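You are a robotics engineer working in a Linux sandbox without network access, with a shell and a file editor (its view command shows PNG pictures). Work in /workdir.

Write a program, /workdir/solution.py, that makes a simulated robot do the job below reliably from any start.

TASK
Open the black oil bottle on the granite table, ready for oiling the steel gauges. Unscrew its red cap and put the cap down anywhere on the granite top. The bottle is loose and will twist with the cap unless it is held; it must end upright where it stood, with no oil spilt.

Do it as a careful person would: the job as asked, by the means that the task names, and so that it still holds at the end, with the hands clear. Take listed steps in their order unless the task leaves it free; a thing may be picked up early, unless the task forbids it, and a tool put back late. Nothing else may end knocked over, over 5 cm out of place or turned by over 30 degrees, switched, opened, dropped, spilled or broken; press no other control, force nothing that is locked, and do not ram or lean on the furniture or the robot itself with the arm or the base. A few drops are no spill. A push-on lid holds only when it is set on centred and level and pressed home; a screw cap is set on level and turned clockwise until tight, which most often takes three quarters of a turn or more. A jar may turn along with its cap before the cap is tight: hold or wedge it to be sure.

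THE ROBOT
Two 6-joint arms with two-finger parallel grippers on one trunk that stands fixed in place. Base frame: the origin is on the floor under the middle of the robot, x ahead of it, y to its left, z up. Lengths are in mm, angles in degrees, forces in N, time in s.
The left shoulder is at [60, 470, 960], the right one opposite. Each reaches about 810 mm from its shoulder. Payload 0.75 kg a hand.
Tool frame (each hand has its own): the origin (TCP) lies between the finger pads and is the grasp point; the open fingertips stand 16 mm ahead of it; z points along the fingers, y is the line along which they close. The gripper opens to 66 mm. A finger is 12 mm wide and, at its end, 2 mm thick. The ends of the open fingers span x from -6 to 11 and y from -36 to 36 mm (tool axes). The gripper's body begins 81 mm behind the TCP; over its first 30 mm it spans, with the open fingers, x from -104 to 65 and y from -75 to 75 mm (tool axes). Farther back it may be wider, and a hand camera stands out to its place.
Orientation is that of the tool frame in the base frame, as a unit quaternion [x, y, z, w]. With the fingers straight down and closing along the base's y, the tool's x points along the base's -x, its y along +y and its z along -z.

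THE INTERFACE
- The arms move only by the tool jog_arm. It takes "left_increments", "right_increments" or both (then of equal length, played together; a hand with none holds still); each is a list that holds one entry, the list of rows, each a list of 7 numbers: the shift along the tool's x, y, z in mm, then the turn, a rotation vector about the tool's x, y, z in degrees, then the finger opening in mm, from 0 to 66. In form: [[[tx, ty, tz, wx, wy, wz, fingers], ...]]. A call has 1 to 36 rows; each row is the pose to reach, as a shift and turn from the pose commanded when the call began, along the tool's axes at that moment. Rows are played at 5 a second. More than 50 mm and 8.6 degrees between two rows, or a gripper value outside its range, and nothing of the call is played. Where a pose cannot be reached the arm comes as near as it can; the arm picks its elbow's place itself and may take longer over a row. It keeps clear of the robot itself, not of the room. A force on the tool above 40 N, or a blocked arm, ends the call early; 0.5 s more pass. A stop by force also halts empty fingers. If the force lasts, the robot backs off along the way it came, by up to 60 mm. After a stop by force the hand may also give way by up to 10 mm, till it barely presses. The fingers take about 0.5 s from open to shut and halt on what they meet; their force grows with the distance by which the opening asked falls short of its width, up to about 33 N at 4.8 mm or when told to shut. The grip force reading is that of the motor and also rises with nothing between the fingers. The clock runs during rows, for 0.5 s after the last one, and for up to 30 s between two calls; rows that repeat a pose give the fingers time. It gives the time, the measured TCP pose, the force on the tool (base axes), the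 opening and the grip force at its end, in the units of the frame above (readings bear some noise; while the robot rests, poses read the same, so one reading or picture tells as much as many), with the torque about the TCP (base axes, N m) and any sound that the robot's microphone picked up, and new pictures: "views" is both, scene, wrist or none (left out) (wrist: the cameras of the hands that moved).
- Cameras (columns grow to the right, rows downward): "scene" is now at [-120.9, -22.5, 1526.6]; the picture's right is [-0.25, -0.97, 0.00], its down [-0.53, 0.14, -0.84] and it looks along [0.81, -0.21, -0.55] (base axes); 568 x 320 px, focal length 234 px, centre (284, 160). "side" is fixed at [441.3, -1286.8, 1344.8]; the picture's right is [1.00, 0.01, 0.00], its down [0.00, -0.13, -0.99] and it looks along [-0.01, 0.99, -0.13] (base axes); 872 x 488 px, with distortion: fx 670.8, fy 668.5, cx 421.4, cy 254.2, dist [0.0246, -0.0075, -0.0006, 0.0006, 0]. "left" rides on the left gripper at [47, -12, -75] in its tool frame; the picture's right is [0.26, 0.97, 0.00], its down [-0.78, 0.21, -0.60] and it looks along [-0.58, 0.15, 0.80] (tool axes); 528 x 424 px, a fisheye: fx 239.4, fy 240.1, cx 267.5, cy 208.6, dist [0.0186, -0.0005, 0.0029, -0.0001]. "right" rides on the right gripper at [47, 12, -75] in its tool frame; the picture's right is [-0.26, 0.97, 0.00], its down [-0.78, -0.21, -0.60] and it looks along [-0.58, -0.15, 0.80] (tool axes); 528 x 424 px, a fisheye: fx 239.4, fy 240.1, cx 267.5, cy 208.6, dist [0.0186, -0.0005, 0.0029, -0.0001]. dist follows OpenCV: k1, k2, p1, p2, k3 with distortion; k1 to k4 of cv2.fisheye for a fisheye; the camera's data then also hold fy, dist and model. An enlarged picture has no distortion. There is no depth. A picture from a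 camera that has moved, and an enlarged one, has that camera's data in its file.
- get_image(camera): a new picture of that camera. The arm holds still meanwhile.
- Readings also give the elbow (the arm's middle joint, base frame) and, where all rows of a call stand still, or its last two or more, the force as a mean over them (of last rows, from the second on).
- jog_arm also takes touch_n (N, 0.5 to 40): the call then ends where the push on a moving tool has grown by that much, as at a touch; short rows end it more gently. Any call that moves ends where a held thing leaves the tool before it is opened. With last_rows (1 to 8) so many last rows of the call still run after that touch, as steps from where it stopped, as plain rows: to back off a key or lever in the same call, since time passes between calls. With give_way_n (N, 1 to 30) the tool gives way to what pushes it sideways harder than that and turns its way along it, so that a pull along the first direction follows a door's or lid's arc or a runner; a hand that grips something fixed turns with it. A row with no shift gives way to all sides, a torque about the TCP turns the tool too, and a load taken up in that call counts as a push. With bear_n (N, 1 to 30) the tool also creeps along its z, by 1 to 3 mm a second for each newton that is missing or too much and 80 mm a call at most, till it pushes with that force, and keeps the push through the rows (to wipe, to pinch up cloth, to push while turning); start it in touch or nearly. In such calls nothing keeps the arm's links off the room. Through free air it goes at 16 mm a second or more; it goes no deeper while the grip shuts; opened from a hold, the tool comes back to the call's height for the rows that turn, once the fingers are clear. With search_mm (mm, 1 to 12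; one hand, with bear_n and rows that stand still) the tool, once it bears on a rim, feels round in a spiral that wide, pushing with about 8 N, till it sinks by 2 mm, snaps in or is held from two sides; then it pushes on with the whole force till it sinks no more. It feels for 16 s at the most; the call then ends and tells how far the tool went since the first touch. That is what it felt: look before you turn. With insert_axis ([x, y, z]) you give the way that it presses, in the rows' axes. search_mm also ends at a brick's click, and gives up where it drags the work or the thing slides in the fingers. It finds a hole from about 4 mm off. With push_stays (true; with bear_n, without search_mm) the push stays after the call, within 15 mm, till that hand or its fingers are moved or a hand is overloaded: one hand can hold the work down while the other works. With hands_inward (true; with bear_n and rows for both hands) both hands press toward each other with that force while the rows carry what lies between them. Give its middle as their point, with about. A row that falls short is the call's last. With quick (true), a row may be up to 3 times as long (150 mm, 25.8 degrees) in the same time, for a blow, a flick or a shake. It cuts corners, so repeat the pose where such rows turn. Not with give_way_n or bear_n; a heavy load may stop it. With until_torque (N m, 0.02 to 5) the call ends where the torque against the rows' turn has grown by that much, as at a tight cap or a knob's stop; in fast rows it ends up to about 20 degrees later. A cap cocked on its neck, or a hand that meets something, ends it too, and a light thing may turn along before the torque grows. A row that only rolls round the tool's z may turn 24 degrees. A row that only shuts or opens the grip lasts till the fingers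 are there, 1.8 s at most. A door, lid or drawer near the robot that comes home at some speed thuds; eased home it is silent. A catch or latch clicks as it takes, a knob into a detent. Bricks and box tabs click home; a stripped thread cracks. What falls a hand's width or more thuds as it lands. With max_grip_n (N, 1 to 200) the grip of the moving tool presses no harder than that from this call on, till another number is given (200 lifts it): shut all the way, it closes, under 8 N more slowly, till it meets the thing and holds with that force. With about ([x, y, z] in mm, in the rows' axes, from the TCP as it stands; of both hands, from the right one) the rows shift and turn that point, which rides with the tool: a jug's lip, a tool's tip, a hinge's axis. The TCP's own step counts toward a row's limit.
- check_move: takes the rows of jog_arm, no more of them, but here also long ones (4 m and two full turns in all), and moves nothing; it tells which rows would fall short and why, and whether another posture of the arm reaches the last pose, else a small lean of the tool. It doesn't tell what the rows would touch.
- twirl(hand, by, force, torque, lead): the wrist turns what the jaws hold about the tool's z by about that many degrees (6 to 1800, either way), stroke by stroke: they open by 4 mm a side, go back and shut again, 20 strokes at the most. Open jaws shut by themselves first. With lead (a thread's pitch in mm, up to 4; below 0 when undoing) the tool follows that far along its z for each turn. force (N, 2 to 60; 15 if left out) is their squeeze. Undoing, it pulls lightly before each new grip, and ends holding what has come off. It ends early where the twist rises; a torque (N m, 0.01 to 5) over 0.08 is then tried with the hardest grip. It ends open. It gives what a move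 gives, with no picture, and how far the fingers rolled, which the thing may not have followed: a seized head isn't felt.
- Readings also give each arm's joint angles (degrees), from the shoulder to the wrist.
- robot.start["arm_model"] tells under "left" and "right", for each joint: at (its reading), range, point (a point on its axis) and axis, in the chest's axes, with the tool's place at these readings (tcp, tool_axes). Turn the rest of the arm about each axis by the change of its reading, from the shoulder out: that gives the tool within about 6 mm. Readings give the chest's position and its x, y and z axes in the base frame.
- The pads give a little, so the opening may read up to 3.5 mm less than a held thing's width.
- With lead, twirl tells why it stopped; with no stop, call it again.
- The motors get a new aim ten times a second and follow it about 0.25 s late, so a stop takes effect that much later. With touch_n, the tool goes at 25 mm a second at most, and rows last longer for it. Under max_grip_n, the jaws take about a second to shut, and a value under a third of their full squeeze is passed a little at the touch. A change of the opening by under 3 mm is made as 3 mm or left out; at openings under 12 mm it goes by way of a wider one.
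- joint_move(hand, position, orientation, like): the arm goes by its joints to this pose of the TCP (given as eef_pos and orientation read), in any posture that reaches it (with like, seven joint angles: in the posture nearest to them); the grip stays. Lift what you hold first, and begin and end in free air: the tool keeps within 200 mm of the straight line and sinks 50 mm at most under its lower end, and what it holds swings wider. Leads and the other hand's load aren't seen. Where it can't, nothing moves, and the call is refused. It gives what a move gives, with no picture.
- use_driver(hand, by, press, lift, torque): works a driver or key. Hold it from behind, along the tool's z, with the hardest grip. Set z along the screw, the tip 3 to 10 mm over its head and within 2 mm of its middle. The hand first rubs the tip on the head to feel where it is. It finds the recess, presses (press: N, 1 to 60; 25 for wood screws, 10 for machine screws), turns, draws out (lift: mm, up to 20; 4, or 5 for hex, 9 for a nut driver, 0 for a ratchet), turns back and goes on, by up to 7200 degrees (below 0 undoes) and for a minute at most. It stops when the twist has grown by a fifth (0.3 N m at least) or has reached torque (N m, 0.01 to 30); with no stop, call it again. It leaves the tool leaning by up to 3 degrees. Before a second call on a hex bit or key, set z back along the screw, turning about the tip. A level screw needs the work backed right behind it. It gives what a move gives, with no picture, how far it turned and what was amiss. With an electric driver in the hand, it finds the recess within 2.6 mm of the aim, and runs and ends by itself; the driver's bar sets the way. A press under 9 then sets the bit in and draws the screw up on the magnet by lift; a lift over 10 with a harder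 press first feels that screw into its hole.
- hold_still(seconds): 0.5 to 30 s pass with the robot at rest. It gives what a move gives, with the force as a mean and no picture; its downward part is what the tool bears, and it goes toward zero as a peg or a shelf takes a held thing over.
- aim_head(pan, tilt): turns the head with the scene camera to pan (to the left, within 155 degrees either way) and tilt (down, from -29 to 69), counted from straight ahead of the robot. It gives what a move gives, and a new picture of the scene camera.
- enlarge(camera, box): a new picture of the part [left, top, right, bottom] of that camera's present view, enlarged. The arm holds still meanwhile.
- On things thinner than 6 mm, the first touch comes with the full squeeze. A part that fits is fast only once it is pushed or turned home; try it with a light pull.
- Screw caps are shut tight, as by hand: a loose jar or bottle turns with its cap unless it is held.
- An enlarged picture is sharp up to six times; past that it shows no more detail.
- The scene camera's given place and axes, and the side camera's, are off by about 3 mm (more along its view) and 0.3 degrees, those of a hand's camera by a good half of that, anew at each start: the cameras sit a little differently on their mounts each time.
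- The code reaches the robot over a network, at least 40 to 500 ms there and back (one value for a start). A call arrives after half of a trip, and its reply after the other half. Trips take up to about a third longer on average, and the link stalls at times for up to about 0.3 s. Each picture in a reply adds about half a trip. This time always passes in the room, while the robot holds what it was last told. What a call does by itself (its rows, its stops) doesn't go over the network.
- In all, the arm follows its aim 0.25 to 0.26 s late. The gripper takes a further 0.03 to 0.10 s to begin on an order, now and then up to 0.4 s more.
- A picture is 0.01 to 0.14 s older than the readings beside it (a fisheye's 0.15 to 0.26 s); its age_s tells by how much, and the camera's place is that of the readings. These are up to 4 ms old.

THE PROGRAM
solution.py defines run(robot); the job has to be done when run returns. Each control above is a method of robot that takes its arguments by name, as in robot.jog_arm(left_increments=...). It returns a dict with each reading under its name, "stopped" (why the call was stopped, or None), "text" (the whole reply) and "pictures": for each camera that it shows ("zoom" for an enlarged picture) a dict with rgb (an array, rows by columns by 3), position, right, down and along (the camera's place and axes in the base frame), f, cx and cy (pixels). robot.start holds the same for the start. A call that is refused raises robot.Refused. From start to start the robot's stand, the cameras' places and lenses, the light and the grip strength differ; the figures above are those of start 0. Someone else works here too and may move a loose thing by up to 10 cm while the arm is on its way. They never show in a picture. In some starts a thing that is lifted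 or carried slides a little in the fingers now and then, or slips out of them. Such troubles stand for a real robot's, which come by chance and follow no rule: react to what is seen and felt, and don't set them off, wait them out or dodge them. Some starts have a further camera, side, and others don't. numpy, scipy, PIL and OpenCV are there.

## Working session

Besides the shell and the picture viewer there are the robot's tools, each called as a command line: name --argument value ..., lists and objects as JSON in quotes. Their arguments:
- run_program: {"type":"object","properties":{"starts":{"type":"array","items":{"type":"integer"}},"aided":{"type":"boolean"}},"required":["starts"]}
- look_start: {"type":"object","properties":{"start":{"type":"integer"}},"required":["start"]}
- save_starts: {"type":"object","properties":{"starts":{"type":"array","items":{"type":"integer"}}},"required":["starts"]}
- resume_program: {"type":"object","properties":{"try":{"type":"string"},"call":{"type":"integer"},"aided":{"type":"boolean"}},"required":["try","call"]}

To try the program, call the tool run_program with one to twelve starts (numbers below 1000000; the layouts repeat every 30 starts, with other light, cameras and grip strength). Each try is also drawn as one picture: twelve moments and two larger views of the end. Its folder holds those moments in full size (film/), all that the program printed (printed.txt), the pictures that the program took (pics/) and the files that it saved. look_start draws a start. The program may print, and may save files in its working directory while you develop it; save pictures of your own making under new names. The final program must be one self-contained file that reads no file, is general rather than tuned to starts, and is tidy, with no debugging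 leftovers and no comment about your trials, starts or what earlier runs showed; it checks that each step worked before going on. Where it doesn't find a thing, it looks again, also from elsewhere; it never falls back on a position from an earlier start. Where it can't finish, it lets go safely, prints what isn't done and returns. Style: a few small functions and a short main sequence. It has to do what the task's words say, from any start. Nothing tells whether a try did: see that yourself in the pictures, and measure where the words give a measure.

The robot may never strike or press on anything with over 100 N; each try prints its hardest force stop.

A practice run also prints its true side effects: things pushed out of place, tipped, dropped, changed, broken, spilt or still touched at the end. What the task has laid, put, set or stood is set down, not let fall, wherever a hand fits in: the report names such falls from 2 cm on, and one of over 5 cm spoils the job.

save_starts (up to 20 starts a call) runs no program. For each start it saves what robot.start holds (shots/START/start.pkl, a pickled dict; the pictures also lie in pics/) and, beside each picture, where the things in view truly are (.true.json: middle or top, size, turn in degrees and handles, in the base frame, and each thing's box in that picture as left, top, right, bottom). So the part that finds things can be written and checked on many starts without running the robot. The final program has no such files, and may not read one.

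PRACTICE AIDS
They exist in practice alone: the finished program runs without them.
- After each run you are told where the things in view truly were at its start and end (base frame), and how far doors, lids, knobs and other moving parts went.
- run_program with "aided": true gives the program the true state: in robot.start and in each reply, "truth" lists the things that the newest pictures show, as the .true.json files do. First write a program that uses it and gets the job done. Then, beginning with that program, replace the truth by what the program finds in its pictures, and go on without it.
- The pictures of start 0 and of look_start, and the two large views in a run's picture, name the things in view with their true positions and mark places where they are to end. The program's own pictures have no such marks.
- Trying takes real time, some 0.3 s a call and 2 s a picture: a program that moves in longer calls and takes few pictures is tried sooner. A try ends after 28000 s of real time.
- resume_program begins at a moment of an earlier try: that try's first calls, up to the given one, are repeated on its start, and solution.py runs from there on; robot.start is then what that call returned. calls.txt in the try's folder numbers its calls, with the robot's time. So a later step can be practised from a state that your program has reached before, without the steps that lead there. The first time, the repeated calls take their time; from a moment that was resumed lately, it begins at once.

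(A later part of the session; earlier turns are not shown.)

```bash
cd /workdir && cmp dev/core.py solution.py && echo same && wc -l solution.py && cat solution.py
```

```text
same
763 solution.py
"""Open the oil bottle and put its cap down on the granite top.

The cap is too far off for a hand pointing down, so one hand pinches the bottle's flat faces while
the other takes the cap from the side and swings round it, stroke by stroke. The head camera finds
the bottle; each hand aims by fitting the bottle's outline in its own camera.
Lengths are in mm, angles in degrees; a pose is (position, axes) in the base frame.
"""
from collections import namedtuple
from contextlib import contextmanager
from itertools import chain

import cv2
import numpy as np
from scipy.ndimage import gaussian_filter1d, map_coordinates
from scipy.optimize import least_squares
from scipy.spatial.transform import Rotation

UP = np.array([0.0, 0.0, 1.0])

# The bottle and its cap, as sections (height, half length, half width, squareness).
CAP_RADIUS, CAP_HALF_HEIGHT, CAP_ABOVE_FOOT = 19.5, 11.0, 216.0
BODY_SECTIONS = [(0, 45, 20, 3.7), (0.05, 51, 24.5, 3.7), (2, 57, 27.7, 3.8), (8, 58.7, 28.4, 4.3),
                 (140, 58.7, 28.4, 4.3), (150, 58, 28.2, 4), (160, 54.3, 26.8, 3.8), (170, 45, 24.8, 3.3),
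                 (180, 34, 23, 2.9), (190, 23.4, 20.8, 2.2), (197, 18.2, 18, 2), (204, 16.7, 16.7, 2)]
CAP_SECTIONS = [(-10.55, 16, 16, 2), (-10.5, 18.8, 18.8, 2), (-9.5, 19.5, 19.5, 2),
                (10.2, 19.5, 19.5, 2), (11.7, 18.3, 18.3, 2), (11.75, 16, 16, 2)]

OPEN, SHUT = 66.0, 0.0                                # finger openings
ON_BODY, ON_RIM = (49, 61), (31, 43)                  # least and most opening on the bottle and on the cap's rim
ON_CAP = (15, 48)                                     # the same on a cap held any way round
WRIST_REACH = 586.0                                   # shoulder to wrist, with some bend left in the elbow
HOLD_POINT = np.array([-14.0, 0.0, -118.0])           # holding fingertips, from the shut cap in the bottle's axes
HOLD_TILT, FLAT_TILT, STEEP_TILT = 5.0, 20.0, 42.0    # fingers below the level
HANDS_APART = 24.0                                    # least difference of the two hands' headings
LONGEST_STROKE, SHORTEST_STROKE = 48.0, 30.0
PULL = 14.0                                           # upward lead in each stroke; only a free cap follows it
FREE_RISE, CLEAR_RISE = 4.0, 38.0                     # more than a stroke of the thread gives; well over the neck
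HEAD_VIEWS = [(0, 35), (20, 42), (-20, 42), (0, 25), (0, 55)]

# at: the middle of the shut cap; axes: x along the flat faces, z up the neck.
Bottle = namedtuple("Bottle", "at axes")
Plan = namedtuple("Plan", "holder turner slant slide")


class Unfinished(Exception):
    """A step did not work."""


# ---------------------------------------------------------------- geometry

def unit(v):
    return v / np.linalg.norm(v, axis=-1, keepdims=True)


def turned(rotvec):
    return Rotation.from_rotvec(rotvec, degrees=True).as_matrix()


def rotvec(axes):
    return Rotation.from_matrix(axes).as_rotvec(degrees=True)


def heading(vector):
    return np.degrees(np.arctan2(vector[1], vector[0]))


def wrapped(angle):
    return (angle + 180) % 360 - 180


def hand_axes(towards, tilt):
    """Tool axes with the fingers on this heading, tilted below the level and closing level."""
    return Rotation.from_euler("ZY", [towards, 90 + tilt], degrees=True).as_matrix()


def loft(sections, base=0.0):
    """Grids of surface points and outward normals through superelliptic sections."""
    sections = np.array(sections, float)
    heights = np.union1d(sections[:, 0], np.arange(sections[0, 0] + 2.5, sections[-1, 0], 3))
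    a, b, power = (np.interp(heights, sections[:, 0], sections[:, i])[:, None] for i in (1, 2, 3))
    angle = np.linspace(0, 2 * np.pi, 73)
    c, s = np.cos(angle), np.sin(angle)
    k = (np.abs(c) ** power + np.abs(s) ** power) ** (-1 / power)
    points = np.stack([a * k * c, b * k * s, base + heights[:, None] + 0 * k], -1)
    return points, unit(np.cross(np.gradient(points, axis=1), np.gradient(points, axis=0)))


BODY, CAP = loft(BODY_SECTIONS, -CAP_ABOVE_FOOT), loft(CAP_SECTIONS)


# ---------------------------------------------------------------- pictures

def camera_axes(pic):
    return np.column_stack([pic["right"], pic["down"], pic["along"]])


def project(pic, points):
    """Pixels of base-frame points."""
    x, y, z = np.moveaxis((points - pic["position"]) @ camera_axes(pic), -1, 0)
    if pic.get("model") == "fisheye":
        r = np.hypot(x, y) + 1e-9
        t = np.arctan2(r, z)
        scale = t * np.polyval([*pic["dist"][::-1], 1], t * t) / r
    else:
        scale = 1 / z
    return np.stack([pic["f"] * x * scale + pic["cx"], pic.get("fy", pic["f"]) * y * scale + pic["cy"]], -1) - 0.5


def sight_lines(pic, pixels):
    """Unit base-frame directions of pixels."""
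    xy = (pixels + 0.5 - [pic["cx"], pic["cy"]]) / [pic["f"], pic.get("fy", pic["f"])]
    r = np.linalg.norm(xy, axis=-1, keepdims=True) + 1e-9
    t = np.arctan(r)
    if pic.get("model") == "fisheye":
        for _ in range(4):
            t = r / np.polyval([*pic["dist"][::-1], 1], t * t)
    return np.concatenate([xy / r * np.sin(t), np.cos(t)], -1) @ camera_axes(pic).T


def redness(pic):
    r, g, b = np.moveaxis(cv2.GaussianBlur(pic["rgb"].astype("f4"), (0, 0), 0.7), -1, 0)
    excess = np.clip(r - np.maximum(g, b) - 1.5 * np.abs(g - b), 0, None)
    return excess / np.maximum(cv2.dilate(excess, np.ones((7, 7))), 0.25 * r + 10)


def darkness(pic):
    grey = pic["rgb"].astype("f4").mean(-1)
    return -cv2.GaussianBlur(grey, (0, 0), 0.7) / (0.6 * cv2.GaussianBlur(grey, (0, 0), 6) + 15)


def red_patches(pic):
    """For each compact red patch, where it would be if it were the cap."""
    mask = cv2.morphologyEx((redness(pic) > 0.5).astype("u1"), cv2.MORPH_CLOSE, np.ones((5, 5)))
    found = []
    for contour in cv2.findContours(mask, cv2.RETR_EXTERNAL, cv2.CHAIN_APPROX_NONE)[0]:
        if len(contour) >= 14 and cv2.contourArea(contour) > 0.5 * cv2.contourArea(cv2.convexHull(contour)):
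            edge = sight_lines(pic, contour[:, 0])
            middle = unit(edge.mean(0))
            width = np.ptp(edge @ unit(np.cross(middle, UP))) + 1 / pic["f"]
            found.append(pic["position"] + middle * 2 * CAP_RADIUS / width)
    return found


def nearest_patch(pic, expected):
    return min(red_patches(pic), key=lambda patch: np.linalg.norm(patch - expected), default=expected)


def silhouette(pic, shape, at, axes):
    mask = np.zeros(pic["rgb"].shape[:2], "u1")
    rings = np.round(project(pic, shape[0][:, ::2] @ axes.T + at) * 8).astype("i4")
    for i in range(len(rings) - 1):
        cv2.fillConvexPoly(mask, cv2.convexHull(np.vstack(rings[i:i + 2])), 1, shift=3)
    return mask


def outline(pic, shape, at, axes, hidden):
    """Points of a shape (in its own axes) on its visible outline, their pixels and outward directions."""
    both = np.concatenate(shape, -1)
    facing = np.sum(shape[1] * unit(shape[0] - (pic["position"] - at) @ axes), -1)
    grazed = []
    for a, b in ((np.s_[:-1], np.s_[1:]), (np.s_[:, :-1], np.s_[:, 1:])):
        flips = facing[a] * facing[b] < 0
        share = (facing[a][flips] / (facing[a][flips] - facing[b][flips]))[:, None]
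        grazed.append(both[a][flips] * (1 - share) + both[b][flips] * share)
    points, normals = np.hsplit(np.vstack(grazed), 2)
    pixels = project(pic, points @ axes.T + at)
    out = unit(project(pic, (points + 0.1 * normals) @ axes.T + at) - pixels)
    seen = map_coordinates(hidden, (pixels + 2.5 * out).T[::-1], order=0, cval=1) == 0
    return points[seen], pixels[seen], out[seen]


def nearest_edges(image, pixels, out, span):
    """For each pixel, the best outward fall of the image within span pixels, and its strength (0 to 1)."""
    steps = np.arange(-span - 3, span + 3.1, 0.25)
    samples = pixels[:, None] + steps[:, None] * out[:, None]
    profile = map_coordinates(image, [samples[..., 1], samples[..., 0]], order=1, mode="nearest")
    fall = np.clip(-gaussian_filter1d(profile, 3, order=1) * 35, 0, None)
    best = np.argmax(np.sqrt(fall) * np.exp(-0.5 * (steps / span) ** 2), 1)
    return pixels + steps[best, None] * out, np.minimum(fall[np.arange(len(best)), best], 1)


def fit_bottle(pic, guess, slack, with_body=True):
    """Fit the bottle, or its cap alone, to the picture's edges; the guess's rotations may be off by slack.

    Returns the bottle and the shares of the body's and of the cap's outline that lie on edges.
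    """
    dark, red = darkness(pic), redness(pic)
    slack, change = np.r_[30, 30, 30, slack], np.zeros(6)

    def changed(x):
        return Bottle(guess.at + x[:3], turned(x[3:]) @ guess.axes)

    def misfit(x):
        at, axes = changed(x)
        return np.sum((project(pic, points @ axes.T + at) - edges) * out, -1)

    for span in (14, 10, 7, 5, 3, 2, 2):
        now, parts = changed(change), []
        cap = silhouette(pic, CAP, *now)
        views = [(CAP, red, cap)]
        if with_body:
            both = cap | silhouette(pic, BODY, *now)
            views = [(CAP, red, both if pic["position"][2] < now.at[2] - 60 else cap), (BODY, dark, both)]
        for shape, image, hidden in views:
            points, pixels, out = outline(pic, shape, *now, hidden)
            parts.append((points, out, *nearest_edges(image, pixels, out, span), np.full(len(out), shape is CAP)))
        points, out, edges, strength, on_cap = (np.concatenate(part) for part in zip(*parts))
        for _ in range(3):
            weight = 0.5 * strength / np.hypot(1, misfit(change) / (0.35 * span))
            change = least_squares(lambda x: np.r_[misfit(x) * weight, x / slack], change, method="lm").x
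    good = strength * (np.abs(misfit(change)) < 1.2)
    return changed(change), *(good[part].sum() / max(part.sum(), 20) for part in (~on_cap, on_cap))


def best_fit(pic, guesses, slack, with_body=True):
    return max((fit_bottle(pic, guess, slack, with_body) for guess in guesses), key=lambda fit: 2 * fit[1] + fit[2])


def head_pictures(robot):
    for pan, tilt in HEAD_VIEWS:
        yield robot.aim_head(pan=pan, tilt=tilt)["pictures"]["scene"]


def close_up(robot, pic, point, radius):
    """The head camera's enlarged picture round a point."""
    middle, half = project(pic, point), radius * pic["f"] / np.linalg.norm(point - pic["position"])
    size = pic["rgb"].shape[1::-1]
    box = np.r_[np.clip(middle - half, 0, np.subtract(size, 20)), np.clip(middle + half, 20, size)]
    return robot.enlarge(camera="scene", box=[int(v) for v in box])["pictures"]["zoom"]


def find_bottle(robot):
    """Look round with the head for a red cap on a black bottle; None if there is none."""
    for pic in head_pictures(robot):
        for patch in red_patches(pic):
            if not 500 < np.linalg.norm(patch - pic["position"]) < 1400:
                continue
            zoom = close_up(robot, pic, patch - 100 * UP, 160)
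            at = nearest_patch(zoom, patch)
            guesses = [Bottle(at, turned(yaw * UP)) for yaw in (0, 15, -15, 35, -35, 60, -60, 90)]
            bottle, body, cap = best_fit(zoom, guesses, [0.1, 0.1, 10])
            if body > 0.55 and cap > 0.6:
                return Bottle(bottle.at, turned(heading(bottle.axes[:, 0]) * UP))
    return None


def find_cap(robot, arms, near):
    """Look with the head, then with the hands, for the cap lying flat or on its rim near a point of the table."""
    attitudes = [np.eye(3)] + [hand_axes(towards, 0) for towards in range(0, 180, 30)]
    for pic in chain(head_pictures(robot), (arm.picture() for arm in arms)):
        for patch in sorted(red_patches(pic), key=lambda patch: np.linalg.norm(patch - near)):
            stretch = (near[2] + CAP_HALF_HEIGHT - pic["position"][2]) / (patch - pic["position"])[2]
            at = pic["position"] + stretch * (patch - pic["position"])
            if 0.7 < stretch < 1.3 and np.linalg.norm(at - near) < 600:
                view = pic if pic.get("model") == "fisheye" else close_up(robot, pic, at, 160)
                cap, _, share = best_fit(view, [Bottle(at, axes) for axes in attitudes], [3] * 3, with_body=False)
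                if share > 0.7:
                    return cap._replace(at=at)
    raise Unfinished("the cap is not to be seen on the table")


def still_there(robot, bottle):
    """Whether the head camera sees the cap on the same line of sight as before."""
    zoom = close_up(robot, robot.get_image(camera="scene")["pictures"]["scene"], bottle.at - 100 * UP, 160)
    seen, _, share = fit_bottle(zoom, bottle, [1] * 3, with_body=False)
    return share > 0.5 and np.linalg.norm(np.cross(seen.at - bottle.at, unit(seen.at - zoom["position"]))) < 6


def bare_granite(pic, foot):
    """A grid of points at the table's height, and each one's distance from anything but bare granite."""
    x, y = np.meshgrid(np.arange(-400, 401, 4.0), np.arange(-500, 501, 4.0), indexing="ij")
    grid = foot + np.stack([x, y, 0 * x], -1)
    pixels = project(pic, grid).astype("f4")
    top = cv2.GaussianBlur(cv2.remap(pic["rgb"].astype("f4"), pixels, None, cv2.INTER_LINEAR) + 5, (0, 0), 1.2)
    grey, near = top.mean(-1), np.hypot(x, y) < 180
    tint = top / grey[..., None]
    plain = np.abs(tint - np.median(tint[near], 0)).max(-1) < 0.1
    plain &= np.abs(np.log(grey / cv2.GaussianBlur(grey, (0, 0), 6))) < 0.2
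    labels = cv2.connectedComponents(plain.astype("u1"), connectivity=4)[1]
    # The holding arm may cut the top in two, so every large piece beside the bottle counts.
    table = np.isin(labels, np.flatnonzero(np.bincount(labels[near & plain]) > 0.1 * near.sum()))
    return grid, 4 * cv2.distanceTransform(np.pad(table, 1).astype("u1"), cv2.DIST_L2, 5)[1:-1, 1:-1]


# ---------------------------------------------------------------- arms

class Arm:
    """One arm, steered by its joints.

    Each joint truly stands a steady offset from its reading, which the hand camera measures, and
    trails its aim by a lag that depends on the way it turns, which the readings show.
    """

    def __init__(self, robot, name):
        self.robot, self.name, self.reply = robot, name, robot.start
        model = robot.start["arm_model"][name]
        chest, chest_axes = np.array(robot.start["chest position"]), np.array(robot.start["chest axes"])
        self.moving = [i for i, (low, high) in enumerate(model["range"]) if high > low]
        self.model_angles, self.limits = np.array(model["at"])[self.moving], np.array(model["range"])[self.moving].T
        self.points = chest + np.array(model["point"])[self.moving] @ chest_axes
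        self.joint_axes = unit(np.array(model["axis"])[self.moving] @ chest_axes)
        self.tool = chest + model["tcp"] @ chest_axes, turned(rotvec((model["tool_axes"] @ chest_axes).T))
        self.shoulder = self.points[1]
        self.hand_length = np.linalg.norm(self.tool[0] - self.points[4])
        self.side, self.reach = np.sign(self.shoulder[1]), WRIST_REACH
        pic, (at, axes) = robot.start["pictures"][name], self.read_pose()
< truncated lines 310-426 >
...     """The hand camera's picture, placed where the hand truly is."""
        pic = self.robot.get_image(camera=self.name)["pictures"][self.name]
        at, axes = self.pose()
        return dict(pic, position=at + axes @ self.camera[0],
                    **dict(zip(("right", "down", "along"), (axes @ self.camera[1]).T)))

    def look(self, expected, with_body):
        """The bottle as the hand camera sees it, going by its whole outline or by the cap's alone."""
        pic = self.picture()
        sight = expected.at - pic["position"]
        behind_patch = pic["position"] + unit(nearest_patch(pic, expected.at) - pic["position"]) * np.linalg.norm(sight)
        rolls, slack = ((0,), 2) if self.sightings else ((0, -6, 6), 4)
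        guesses = [Bottle(at, turned(roll * unit(sight)) @ expected.axes)
                   for at in (expected.at, behind_patch) for roll in rolls]
        seen, body, cap = best_fit(pic, guesses, [slack] * 3, with_body)
        if (body if with_body else cap) < 0.5:
            raise Unfinished(f"the {self.name} hand does not see the {'bottle' if with_body else 'cap'}")
        return seen

    def calibrate(self, bottle, with_body):
        """Look at the bottle, whose place is known, and refine the joint offsets. Returns it as seen."""
        seen = self.look(bottle, with_body)
        at, axes = self.pose()
        self.sightings.append((self.angles(), (seen.at - at) @ axes, axes.T @ seen.axes, bottle))

        def miss(offset):
            misses = [offset / 4]
            for angles, point, turn, known in self.sightings:
                at, axes = self.forward(angles + offset)
                misses += [(at + axes @ point - known.at) / 2, rotvec(turn @ known.axes.T @ axes) / [2.5, 2, 1]]
            return np.concatenate(misses)
        self.offset = least_squares(miss, self.offset, method="lm").x
        at, axes = self.pose()
        return Bottle(at + axes @ self.sightings[-1][1], axes @ self.sightings[-1][2])


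# ---------------------------------------------------------------- planning

def hold_pose(bottle, slant, back=0.0):
    """The holding hand's pose, its fingertips back mm short of their place on the flat faces."""
    axes = bottle.axes @ hand_axes(slant, HOLD_TILT)
    return bottle.at + bottle.axes @ (HOLD_POINT - [back, 0, 0]) - 16 * axes[:, 2], axes


def turn_axes(turner, cap, towards):
    """The turning hand's axes: steeper for a nearer cap, which keeps both elbow and wrist bent."""
    distance = np.linalg.norm((cap - turner.shoulder)[:2])
    return hand_axes(towards, np.interp(distance, [615, 700], [STEEP_TILT, FLAT_TILT]))


def table_axes(arm, point):
    """The hand's axes at a point of the table: away from the shoulder, and steep enough to keep the wrist bent."""
    way = point - arm.shoulder
    return hand_axes(heading(way), np.interp(np.linalg.norm(way[:2]), [400, 640], [60, STEEP_TILT]))


def stroke_range(turner, bottle, slant):
    """First and last heading of the turning hand: in reach, clear of the holding hand, anticlockwise."""
    straight = heading(bottle.at - turner.shoulder)
    holding = heading(bottle.axes[:, 0]) + slant
    usable = [h for h in straight + np.arange(-40, 41, 2.0)
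              if turner.side * wrapped(holding - h) >= HANDS_APART
              and turner.reaches(bottle.at + CLEAR_RISE * UP, turn_axes(turner, bottle.at, h))]
    usable = sorted(usable, key=lambda h: abs(h - straight))[:1 + int(LONGEST_STROKE / 2)]
    return min(usable, default=0), max(usable, default=0)


def next_stroke(turner, bottle, slant):
    """The stroke's first and last heading, provided that it is long enough to get on with."""
    first, last = stroke_range(turner, bottle, slant)
    if last - first < SHORTEST_STROKE / 2:
        raise Unfinished("the cap is too far off for the turning hand")
    return first, last


def make_plan(arms, bottle):
    """Which hand holds, how slanted to the faces, and how far the bottle must slide to be in both hands' reach."""
    slides = sorted((np.array([x, y, 0.0]) for x in range(-200, 41, 20) for y in range(-200, 201, 20)),
                    key=np.linalg.norm)
    for slide in slides:
        moved = bottle._replace(at=bottle.at + slide)
        needed = SHORTEST_STROKE + 12 * slide.any()
        for lean in (0, 4, 8, 12):
            for turner, holder in (arms, arms[::-1]):
                slant = turner.side * lean
                if all(holder.reaches(*hold_pose(b, slant)) for b in (bottle, moved)):
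                    if np.ptp(stroke_range(turner, moved, slant)) >= needed:
                        return Plan(holder, turner, slant, slide)
    raise Unfinished("the bottle is out of reach")


def find_spot(robot, turner, bottle):
    """The nearest roomy patch of bare granite on the turning hand's side of the bottle."""
    pic = robot.get_image(camera="scene")["pictures"]["scene"]
    grid, room = bare_granite(pic, bottle.at - CAP_ABOVE_FOOT * UP)
    outward = unit((grid - turner.shoulder) * [1, 1, 0])
    under_hand = np.indices(room.shape) - np.moveaxis(outward[..., :2], -1, 0) * 100 / 4
    room = np.minimum(room, map_coordinates(room, under_hand, order=0) + 40)
    fingers = outward * np.cos(np.radians(STEEP_TILT)) - UP * np.sin(np.radians(STEEP_TILT))
    usable = turner.reaches(grid + 150 * UP + 10 * outward, fingers[..., None].repeat(3, -1))
    usable &= turner.side * (grid - bottle.at) @ bottle.axes[:, 1] > 160
    merit = np.where(usable, np.minimum(room, 110) - 0.15 * np.linalg.norm(grid - bottle.at, axis=-1), -np.inf)
    best = np.unravel_index(merit.argmax(), merit.shape)
    if not usable[best] or room[best] < 40:
        raise Unfinished("there is no free spot for the cap")
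    return grid[best]


def choose_picker(arms, bottle, cap):
    """The arm that reaches a cap on the table without folding up or passing close to the bottle."""
    for arm in sorted(arms, key=lambda arm: np.linalg.norm(arm.shoulder - cap)):
        axes = table_axes(arm, cap)
        under_arm = np.linspace(cap - 80 * axes[:, 2], arm.shoulder)
        clear = np.linalg.norm((under_arm - bottle.at)[:, :2], axis=1).min() > 160
        if clear and 270 < arm.stretch(cap + 50 * UP, axes) < arm.reach:
            return arm
    raise Unfinished("the cap has fallen where it cannot be picked up safely")


# ---------------------------------------------------------------- holding the bottle

def close_in(robot, plan, bottle):
    """Bring the open holding fingers round the bottle, watching that it stays where it was seen."""
    holder = plan.holder
    holder.sightings.clear()
    at, axes = hold_pose(bottle, plan.slant, back=170)
    holder.move(at + 25 * UP, axes, step=30)
    for back in (130, 95, 65):
        if not still_there(robot, bottle):
            raise Unfinished("the bottle was moved")
        seen = holder.calibrate(bottle, with_body=True)
        holder.settle(*hold_pose(bottle._replace(at=seen.at), plan.slant, back))
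    for back in (58, 30, 0):
        for _ in range(3):
            before, seen = seen, holder.look(seen, with_body=True)
            if np.linalg.norm(seen.at - before.at) > 12:
                raise Unfinished("the bottle was moved")
            tips = seen.at + seen.axes @ HOLD_POINT
            aimed = bottle._replace(at=tips - bottle.axes @ HOLD_POINT)
            at, axes = holder.pose()
            ahead, aside, _ = (tips - at - 16 * axes[:, 2]) @ bottle.axes
            if abs(aside) < 2 or back == 0:
                break
            holder.settle(*hold_pose(aimed, plan.slant, ahead))
        holder.settle(*hold_pose(aimed, plan.slant, back), step=6)


def slide_bottle(holder, at, axes):
    """Slide the held bottle slowly over the table till the hand has this pose."""
    lead = np.zeros(3)
    for within in (5, 3, 3):
        if np.linalg.norm((at - holder.pose()[0])[:2]) < within:
            break
        holder.move(at + lead, axes, step=4, free=False)
        lead[:2] = np.clip(lead + at - holder.pose()[0], -12, 12)[:2]
    holder.relax()
    holder.check_grip(ON_BODY, "bottle")


def back_off(plan, bottle):
    """Open the holding hand, draw it straight off the bottle and park it."""
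    holder, along = plan.holder, bottle.axes[:, 0]
    holder.grip(OPEN)
    at, axes = holder.pose()
    way = (at - hold_pose(bottle, plan.slant, back=100)[0]) @ along
    holder.move(at - max(way, 0) * along + 15 * UP, axes, step=6)
    holder.park()


@contextmanager
def holding(robot, plan, bottle):
    """Hold the bottle by its flat faces in both hands' reach; afterwards leave it where it stood."""
    holder = plan.holder
    try:
        close_in(robot, plan, bottle)
        holder.grip(SHUT)
        holder.check_grip(ON_BODY, "bottle")
        at, axes = holder.pose()
        try:
            slide_bottle(holder, at + plan.slide, axes)
            yield bottle._replace(at=bottle.at + holder.pose()[0] - at)
        finally:
            slide_bottle(holder, at, axes)
    finally:
        back_off(plan, bottle)


# ---------------------------------------------------------------- handling the cap

def approach_cap(turner, bottle, first, last):
    """Bring the turning hand before the cap, measuring its joint offsets at both ends of the stroke."""
    turner.sightings.clear()
    for towards, back in (((first + last) / 2, 150), (last, 110), (last, 70), (first, 70), (first, 40)):
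        axes = turn_axes(turner, bottle.at, towards)
        turner.move(bottle.at - back * axes[:, 2], axes, step=15 if turner.sightings else 30)
        seen = turner.calibrate(bottle, with_body=False)
    return seen.at


def take_cap(arm, cap, axes):
    """Centre the open fingers on the cap and shut them; returns where it is."""
    for _ in range(5):
        arm.settle(cap + UP, axes, step=6, within=2.5)
        cap = arm.look(Bottle(cap, np.eye(3)), with_body=False).at
        if np.linalg.norm(arm.pose()[0] - cap - UP) < 3:
            break
    arm.grip(SHUT)
    arm.check_grip(ON_RIM, "cap")
    return cap


def pull_cap(turner, cap, by):
    """Turn the held cap by an angle while drawing it up lightly; whether it rose."""
    height = turner.pose()[0][2]
    turner.swing(cap, by, PULL * UP, free=False)
    return turner.pose()[0][2] > height + FREE_RISE


def unscrew(turner, bottle, slant):
    """Turn the cap stroke by stroke till it comes free; returns where it sat."""
    first, last = next_stroke(turner, bottle, slant)
    cap = approach_cap(turner, bottle, first, last)
    for _ in range(30):
        cap = take_cap(turner, cap, turn_axes(turner, bottle.at, first))
        if pull_cap(turner, cap, last - first) and pull_cap(turner, cap, 0):
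            return cap
        turner.relax()
        turner.grip(OPEN)
        reached, (first, last) = last, next_stroke(turner, bottle, slant)
        turner.swing(cap, first - reached, cap + UP - turner.pose()[0], free=True)
    raise Unfinished("the cap did not come off")


def lift_off(turner, height):
    """Lift the free cap straight up, turning the hand to where it reaches highest."""
    clear = np.r_[turner.pose()[0][:2], height]
    axes = turn_axes(turner, clear, heading(clear - turner.shoulder))
    for extra in (0, 4):
        turner.move(clear + extra * UP, axes, step=4, free=False)
        if turner.pose()[0][2] > height - 9:
            return
    raise Unfinished("the cap did not lift off the neck")


def pick_up_cap(arm, cap):
    """Take the cap from the table, aiming by the hand camera."""
    axes = table_axes(arm, cap.at)
    for back in (140, 90, 50):
        arm.settle(cap.at - back * axes[:, 2], axes, step=20, within=4)
        cap = arm.look(cap, with_body=False)
    arm.settle(cap.at + 6 * UP, axes, step=6, within=4)
    arm.grip(SHUT)
    arm.check_grip(ON_CAP, "cap")
    arm.move(cap.at + 60 * UP, axes, step=6)


def carry_cap(arm, spot):
    """Carry the held cap to just over the spot."""
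    at, axes = arm.pose()
    arm.move(at + 70 * unit((spot - at) * [1, 1, 0]) + 5 * UP, axes, step=12)
    axes = table_axes(arm, spot)
    arm.move(spot + 56 * UP, axes, step=15)
    arm.settle(spot + 38 * UP, axes, step=6, within=4)
    arm.check_grip(ON_CAP, "cap")


def let_go(arm):
    """Lower what the fingers hold till something bears it, open them, withdraw and park."""
    if arm.opening == SHUT and arm.read("opening") > ON_CAP[0]:
        at, axes = arm.pose()
        for depth in range(12, 300, 6):
            arm.move(at - depth * UP, axes, step=3, free=False)
            if arm.pose()[0][2] - (at[2] - depth) > 10:
                break
        arm.relax()
    arm.grip(OPEN)
    at, axes = arm.pose()
    arm.move(at + 35 * UP - 35 * axes[:, 2], axes, step=6)
    arm.park()


# ---------------------------------------------------------------- the job

def open_bottle(robot, arms, bottle):
    """Hold the bottle, unscrew the cap and put it down; returns where."""
    plan = make_plan(arms, bottle)
    with holding(robot, plan, bottle) as held:
        spot = find_spot(robot, plan.turner, held)
        try:
            seat = unscrew(plan.turner, held, plan.slant)
            lift_off(plan.turner, seat[2] + CLEAR_RISE)
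            carry_cap(plan.turner, spot)
        finally:
            let_go(plan.turner)
    return spot


def recover_cap(robot, arms, bottle):
    """Pick up a cap that has slipped onto the table and put it down properly; returns where."""
    cap = find_cap(robot, arms, bottle.at - CAP_ABOVE_FOOT * UP)
    arm = choose_picker(arms, bottle, cap.at)
    spot = find_spot(robot, arm, bottle)
    try:
        pick_up_cap(arm, cap)
        carry_cap(arm, spot)
    finally:
        let_go(arm)
    return spot


def check_cap(robot, arms, spot):
    if np.linalg.norm((find_cap(robot, arms, spot).at - spot)[:2]) > 50:
        raise Unfinished("the cap is not where it was put")


def bottle_in_place(robot, bottle):
    """Whether the head camera sees the bottle upright where it stood."""
    zoom = close_up(robot, next(head_pictures(robot)), bottle.at - 100 * UP, 160)
    seen, body, _ = fit_bottle(zoom, bottle, [0.1, 0.1, 10])
    return body > 0.5 and np.linalg.norm(seen.at - bottle.at) < 30


def run(robot):
    arms, bottle = [Arm(robot, "left"), Arm(robot, "right")], None
    for _ in range(6):
        try:
            for arm in arms:
                arm.park()
            capped = find_bottle(robot)
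            bottle = capped or bottle
            if bottle is None:
                raise Unfinished("the bottle was not found")
            spot = open_bottle(robot, arms, bottle) if capped else recover_cap(robot, arms, bottle)
            check_cap(robot, arms, spot)
            if not bottle_in_place(robot, bottle):
                print("Not done: the cap is off and put down, but the bottle is not seen where it stood.")
            return
        except (Unfinished, robot.Refused) as error:
            problem = str(error)
            print("Starting afresh:", problem)
    print("Not done:", problem)
```

```bash
cd /workdir && ls && cat dev/ends.py
```

```text
dev
pics
runs
shots
solution.py
start0
import sys,glob,cam,core as C,numpy as np,cv2
ims=[]
for d in sorted(sum((glob.glob(f'/workdir/runs/{p}_*') for p in sys.argv[1:]),[])):
    f=sorted(glob.glob(d+'/pics/*_scene.png'))[-1]; p=cam.load(f[:-4])
    u=C.project(p,np.array([560,110,930.])); h=p['f']*0.33
    t=cv2.resize(cv2.getRectSubPix(p['rgb'],(int(2*h),int(1.5*h)),tuple(map(float,u))),(320,240),interpolation=cv2.INTER_CUBIC)
    t=(255*(t/255.)**0.7).astype('u1'); cv2.putText(t,d.split('/')[-1],(3,14),0,.5,(255,255,0)); ims.append(t)
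while len(ims)%4: ims.append(0*ims[0])
cv2.imwrite('/workdir/pics/v.png',np.vstack([np.hstack(ims[i:i+4]) for i in range(0,len(ims),4)])[...,::-1])
```

run_program --starts '[100000,100020,100022,200013,200014,200015,300006,300007,300008,400019,700031,800052]'

```text
start 100000: the program ran to its end; ended at 170 s after 106 calls; force stops 0; side effects: none; picture: runs/022_start100000/film.png
truly, at the start (base frame, mm): slideway oil bottle middle [580.0, 50.0, 991.0], turned 0.0 degrees
truly, at the end (base frame, mm): slideway oil bottle middle [578.0, 51.0, 991.0], turned 4.0 degrees

start 100020: the program ran to its end; ended at 162 s after 104 calls; force stops 0; side effects: none; picture: runs/022_start100020/film.png
truly, at the start (base frame, mm): slideway oil bottle middle [530.0, 50.0, 991.0], turned 0.0 degrees; try square middle [600.0, -280.0, 884.0], turned -90.0 degrees; sponge middle [400.0, -130.0, 896.0]
truly, at the end (base frame, mm): slideway oil bottle middle [529.0, 52.0, 991.0], turned 0.0 degrees; lid middle [526.0, 266.0, 891.0], turned -75.0 degrees; try square middle [600.0, -280.0, 884.0], turned -90.0 degrees; sponge middle [400.0, -130.0, 896.0]

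start 100022: the program ran to its end; ended at 185 s after 115 calls; force stops 0; side effects: none; picture: runs/022_start100022/film.png
truly, at the start (base frame, mm): slideway oil bottle middle [580.0, 0.0, 991.0], turned 0.0 degrees; sponge middle [450.0, -180.0, 896.0]; try square middle [650.0, -330.0, 884.0], turned -90.0 degrees
truly, at the end (base frame, mm): slideway oil bottle middle [578.0, 6.0, 991.0], turned 1.0 degrees; sponge middle [450.0, -180.0, 896.0]; try square middle [650.0, -330.0, 884.0], turned -90.0 degrees

start 200013: the program ran to its end; ended at 162 s after 103 calls; force stops 0; side effects: none; picture: runs/022_start200013/film.png
truly, at the start (base frame, mm): slideway oil bottle middle [530.0, 50.0, 991.0], turned 0.0 degrees; try square middle [600.0, -280.0, 884.0], turned -90.0 degrees; sponge middle [400.0, -130.0, 896.0]
truly, at the end (base frame, mm): slideway oil bottle middle [531.0, 51.0, 991.0], turned 1.0 degrees; lid middle [544.0, 256.0, 891.0], turned -66.0 degrees; try square middle [600.0, -280.0, 884.0], turned -90.0 degrees; sponge middle [400.0, -130.0, 896.0]

start 200014: the program ran to its end; ended at 197 s after 107 calls; force stops 0; side effects: none; picture: runs/022_start200014/film.png
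truly, at the start (base frame, mm): slideway oil bottle middle [580.0, 50.0, 991.0], turned 0.0 degrees
truly, at the end (base frame, mm): slideway oil bottle middle [581.0, 52.0, 991.0], turned 2.0 degrees

start 200015: the program ran to its end; ended at 195 s after 110 calls; force stops 0; side effects: none; picture: runs/022_start200015/film.png
truly, at the start (base frame, mm): slideway oil bottle middle [580.0, 0.0, 991.0], turned 0.0 degrees; sponge middle [450.0, -180.0, 896.0]; try square middle [650.0, -330.0, 884.0], turned -90.0 degrees
truly, at the end (base frame, mm): slideway oil bottle middle [581.0, -2.0, 991.0], turned 0.0 degrees; sponge middle [450.0, -180.0, 896.0]; try square middle [650.0, -330.0, 884.0], turned -90.0 degrees

start 300006: the program ran to its end; ended at 162 s after 101 calls; force stops 0; side effects: none; picture: runs/022_start300006/film.png
truly, at the start (base frame, mm): slideway oil bottle middle [530.0, 50.0, 991.0], turned 0.0 degrees; lid middle [530.0, 50.0, 1095.0], turned 0.0 degrees; try square middle [600.0, -280.0, 884.0], turned -90.0 degrees; sponge middle [400.0, -130.0, 896.0]
truly, at the end (base frame, mm): slideway oil bottle middle [531.0, 52.0, 991.0], turned 0.0 degrees; try square middle [600.0, -280.0, 884.0], turned -90.0 degrees; lid middle [550.0, 260.0, 891.0], turned -67.0 degrees; sponge middle [400.0, -130.0, 896.0]

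start 300007: the program ran to its end; ended at 199 s after 105 calls; force stops 0; side effects: none; picture: runs/022_start300007/film.png
truly, at the start (base frame, mm): slideway oil bottle middle [580.0, 50.0, 991.0], turned 0.0 degrees
truly, at the end (base frame, mm): slideway oil bottle middle [578.0, 56.0, 991.0], turned 2.0 degrees

start 300008: the program ran to its end; ended at 199 s after 131 calls; force stops 0; side effects: none; picture: runs/022_start300008/film.png
truly, at the start (base frame, mm): slideway oil bottle middle [580.0, 0.0, 991.0], turned 0.0 degrees; sponge middle [450.0, -180.0, 896.0]; try square middle [650.0, -330.0, 884.0], turned -90.0 degrees
truly, at the end (base frame, mm): slideway oil bottle middle [580.0, 2.0, 991.0], turned 0.0 degrees; sponge middle [450.0, -180.0, 896.0]; try square middle [650.0, -330.0, 884.0], turned -90.0 degrees

start 400019: the program ran to its end; ended at 176 s after 118 calls; force stops 0; side effects: none; picture: runs/022_start400019/film.png
truly, at the start (base frame, mm): slideway oil bottle middle [580.0, 0.0, 991.0], turned 0.0 degrees; sponge middle [450.0, -180.0, 896.0]; try square middle [650.0, -330.0, 884.0], turned -90.0 degrees
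truly, at the end (base frame, mm): slideway oil bottle middle [578.0, 3.0, 991.0], turned 1.0 degrees; sponge middle [450.0, -180.0, 896.0]; try square middle [650.0, -330.0, 884.0], turned -90.0 degrees

start 700031: the program ran to its end; ended at 161 s after 111 calls; force stops 0; side effects: none; picture: runs/022_start700031/film.png
truly, at the start (base frame, mm): slideway oil bottle middle [580.0, 0.0, 991.0], turned 0.0 degrees; sponge middle [450.0, -180.0, 896.0]; try square middle [650.0, -330.0, 884.0], turned -90.0 degrees
truly, at the end (base frame, mm): slideway oil bottle middle [580.0, 0.0, 991.0], turned 1.0 degrees; sponge middle [450.0, -180.0, 896.0]; try square middle [650.0, -330.0, 884.0], turned -90.0 degrees

start 800052: the program ran to its end; ended at 190 s after 104 calls; force stops 0; side effects: none; picture: runs/022_start800052/film.png
truly, at the start (base frame, mm): slideway oil bottle middle [580.0, 50.0, 991.0], turned 0.0 degrees
truly, at the end (base frame, mm): slideway oil bottle middle [582.0, 50.0, 991.0], turned 3.0 degrees
```

```bash
cd /workdir/dev && python ends.py 022; for d in /workdir/runs/022_*; do echo "== $d: $(wc -c < $d/printed.txt)"; cat $d/printed.txt; done
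```

```text
== /workdir/runs/022_start100000: 0
== /workdir/runs/022_start100020: 0
== /workdir/runs/022_start100022: 0
== /workdir/runs/022_start200013: 0
== /workdir/runs/022_start200014: 0
== /workdir/runs/022_start200015: 0
== /workdir/runs/022_start300006: 0
== /workdir/runs/022_start300007: 0
== /workdir/runs/022_start300008: 0
== /workdir/runs/022_start400019: 0
== /workdir/runs/022_start700031: 0
== /workdir/runs/022_start800052: 0
```

View /workdir/pics/v.png

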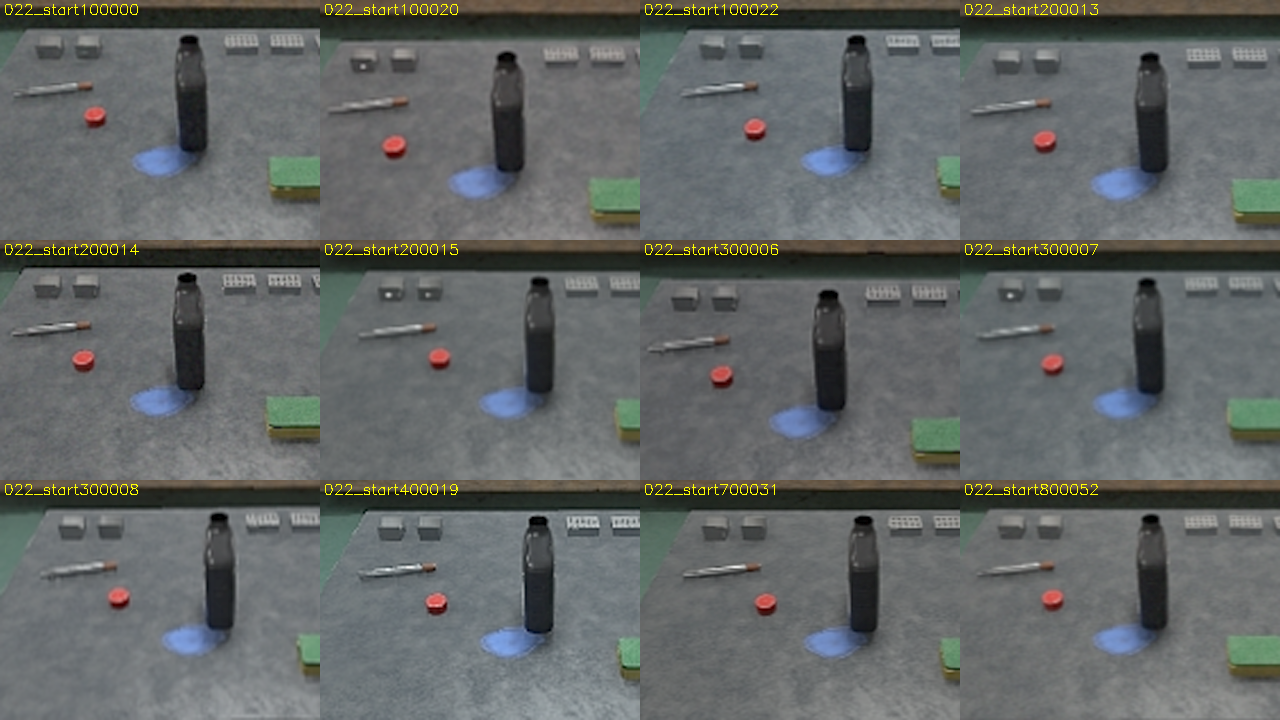

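View /workdir/runs/022_start300008/film.png

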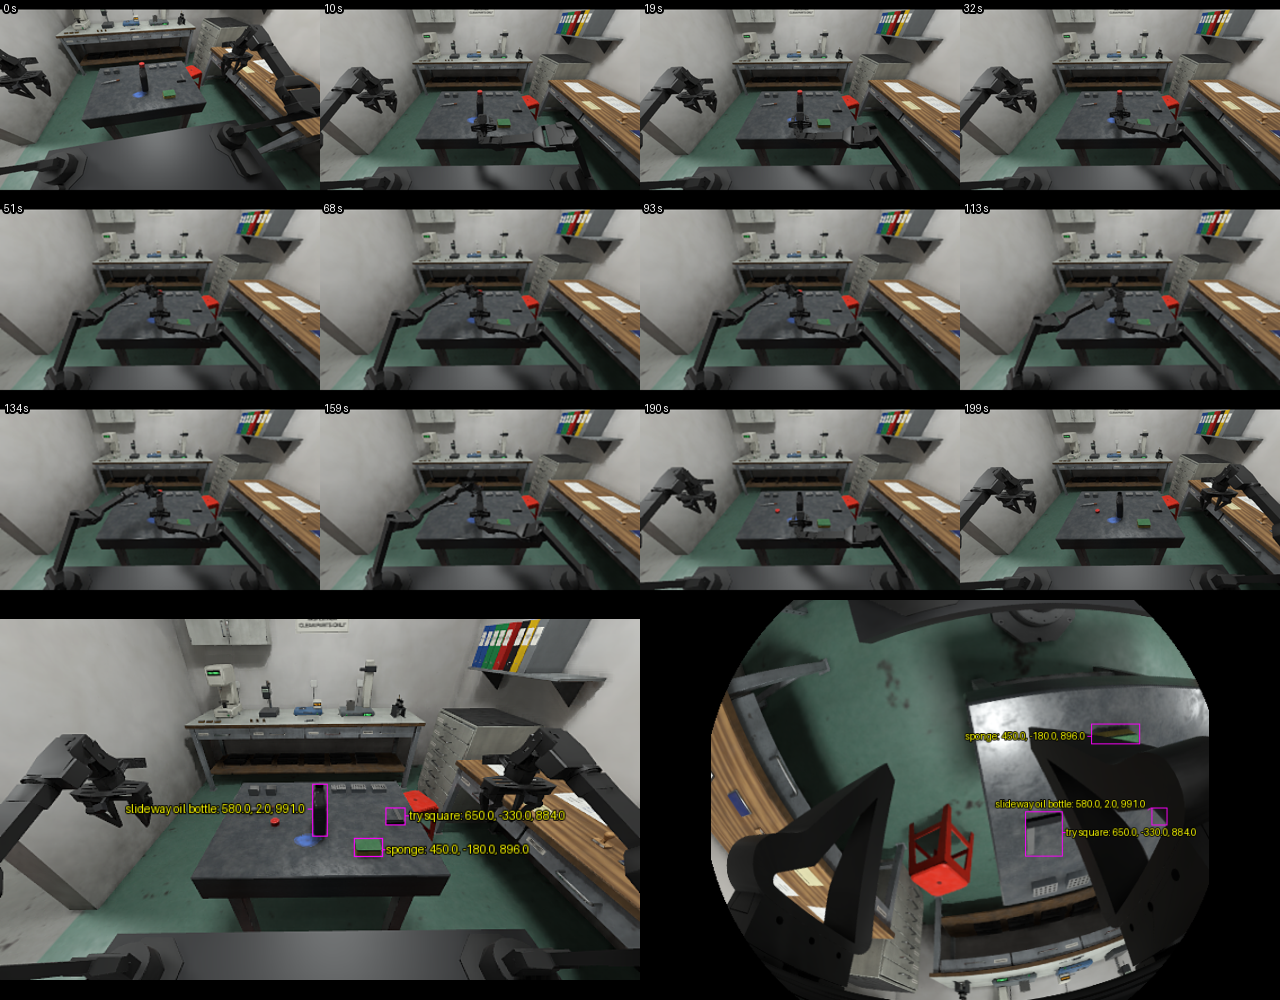

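View /workdir/start0/pics/000_scene.png

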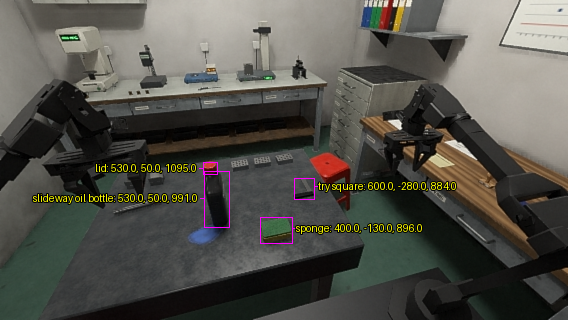

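```bash
cd /workdir && sed -n 305,430p solution.py; grep -nE "open\(|truth|imwrite|pickle|np\.load|np\.save" solution.py
```

```text
        self.side, self.reach = np.sign(self.shoulder[1]), WRIST_REACH
        pic, (at, axes) = robot.start["pictures"][name], self.read_pose()
        self.camera = (pic["position"] - at) @ axes, axes.T @ camera_axes(pic)
        self.opening, self.aim = OPEN, self.angles()
        self.offset, self.sightings = np.zeros(6), []
        self.lag = np.array([[-0.2, -2.0, -0.9, -0.4, -0.4, -0.2], [0.2, -0.3, 0.1, 0.4, 0.3, 0.2]])
        self.rising = np.ones(6, int)

    def read(self, what):
        return self.reply[f"{self.name}_{what}"]

    def read_pose(self):
        return np.array(self.read("eef_pos")), Rotation.from_quat(self.read("orientation")).as_matrix()

    def angles(self):
        return np.array(self.read("joint angles"))[self.moving]

    def forward(self, angles):
        """The tool's pose at these joint angles."""
        at, axes = self.tool
        turns = turned((angles - self.model_angles)[:, None] * self.joint_axes)
        for point, turn in zip(self.points[::-1], turns[::-1]):
            at, axes = point + turn @ (at - point), turn @ axes
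        return at, axes

    def inverse(self, pose, near):
        """The readings, near these, at which the tool truly has this pose."""
        def miss(angles):
            at, axes = self.forward(angles + self.offset)
            return np.r_[at - pose[0], 3 * rotvec(axes @ pose[1].T), 0.05 * (angles - near)]
        solved = least_squares(miss, near, method="lm")
        if np.linalg.norm(solved.fun[:6]) > 5 or np.any(solved.x != np.clip(solved.x, *self.limits)):
            raise Unfinished(f"the {self.name} arm cannot reach {pose[0].round()}")
        return solved.x

    def pose(self):
        return self.forward(self.angles() + self.offset)

    def stretch(self, at, axes):
        return np.linalg.norm(at - axes[..., 2] * self.hand_length - self.shoulder, axis=-1)

    def reaches(self, at, axes):
        return self.stretch(at, axes) < self.reach

    def play(self, aims):
        """Send joint aims as rows of the tool.

        A stop is an error, except near full stretch, where the joints' friction alone can read as
        too large a force. There the arm goes on a few times, and plans with less reach afterwards.
        """
        stops = 0
        while aims:
            chunk, (at, axes) = aims[:35], self.forward(self.aim)
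            rows = [[*map(float, np.r_[(p - at) @ axes, rotvec(axes.T @ a)]), self.opening]
                    for p, a in map(self.forward, chunk + chunk[-1:])]
            self.reply = self.robot.jog_arm(**{f"{self.name}_increments": [rows]})
            why = self.reply["stopped"] or ("out of reach" if "out of reach" in self.reply["text"] else None)
            if not why:
                self.aim, aims = chunk[-1], aims[35:]
                continue
            self.aim, stops = self.angles() + self.lag.mean(0), stops + 1
            if "force" not in why or self.stretch(*self.pose()) < WRIST_REACH - 35 or stops > 4:
                raise Unfinished(f"the {self.name} arm was stopped: {why}")
            self.reach = max(self.reach - 5, WRIST_REACH - 25)
            aims = aims[np.linalg.norm(chunk - self.aim, axis=1).argmin():]

    def follow(self, poses, free=True):
        """Go through these poses, leading each joint by its lag. In free air the lags are refined."""
        angles, aims = self.angles(), [self.aim]
        for pose in poses:
            goal = self.inverse(pose, angles)
            self.rising = np.where(np.abs(goal - angles) > 0.08, goal > angles, self.rising)
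            angles, aim = goal, goal + np.choose(self.rising, self.lag)
            (p, a), (q, b) = self.forward(aims[-1]), self.forward(aim)
            rows = 1 + int(max(np.linalg.norm(q - p) / 40, np.linalg.norm(rotvec(a.T @ b)) / 7))
            aims.extend(np.linspace(aims[-1], aim, rows + 1)[1:])
        self.play(aims[1:])
        if free:
            self.lag[self.rising, range(6)] += 0.7 * np.clip(angles - self.angles(), -1, 1)

    def move(self, at, axes, step=10.0, free=True):
        """Go to a pose along a straight line, step mm a row."""
        start, start_axes = self.pose()
        turn = rotvec(axes @ start_axes.T)
        rows = 1 + int(max(np.linalg.norm(at - start) / step, np.linalg.norm(turn) / 4))
        self.follow([(start + (at - start) * u, turned(turn * u) @ start_axes)
                     for u in np.linspace(0, 1, rows + 1)[1:]], free)

    def settle(self, at, axes, step=10.0, within=1.8):
        """Move, and make up for what the soft joints fall short."""
        for _ in range(4):
            self.move(at, axes, step)
            if np.linalg.norm(self.pose()[0] - at) < within:
                break

    def swing(self, pivot, by, shift, free):
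        """Turn the hand about the upright line through pivot, shifting it evenly on the way."""
        at, axes = self.pose()
        shares = np.linspace(0, 1, 2 + int(abs(by) / 3.5))[1:]
        self.follow([(pivot + turned(by * u * UP) @ (at - pivot) + shift * u, turned(by * u * UP) @ axes)
                     for u in shares], free)

    def grip(self, opening):
        self.opening = opening
        self.play([self.aim])

    def check_grip(self, widths, what):
        if not widths[0] < self.read("opening") < widths[1]:
            raise Unfinished(f"the {what} is not in the {self.name} fingers")

    def relax(self):
        """Stop pushing on whatever the hand touches."""
        self.play(list(np.linspace(self.aim, self.angles() + self.lag.mean(0), 4)[1:]))

    def park(self):
        self.move(self.shoulder + [240, 0, 200], hand_axes(0, 90), step=30)

    def picture(self):
        """The hand camera's picture, placed where the hand truly is."""
        pic = self.robot.get_image(camera=self.name)["pictures"][self.name]
        at, axes = self.pose()
        return dict(pic, position=at + axes @ self.camera[0],
                    **dict(zip(("right", "down", "along"), (axes @ self.camera[1]).T)))

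    def look(self, expected, with_body):
        """The bottle as the hand camera sees it, going by its whole outline or by the cap's alone."""
```

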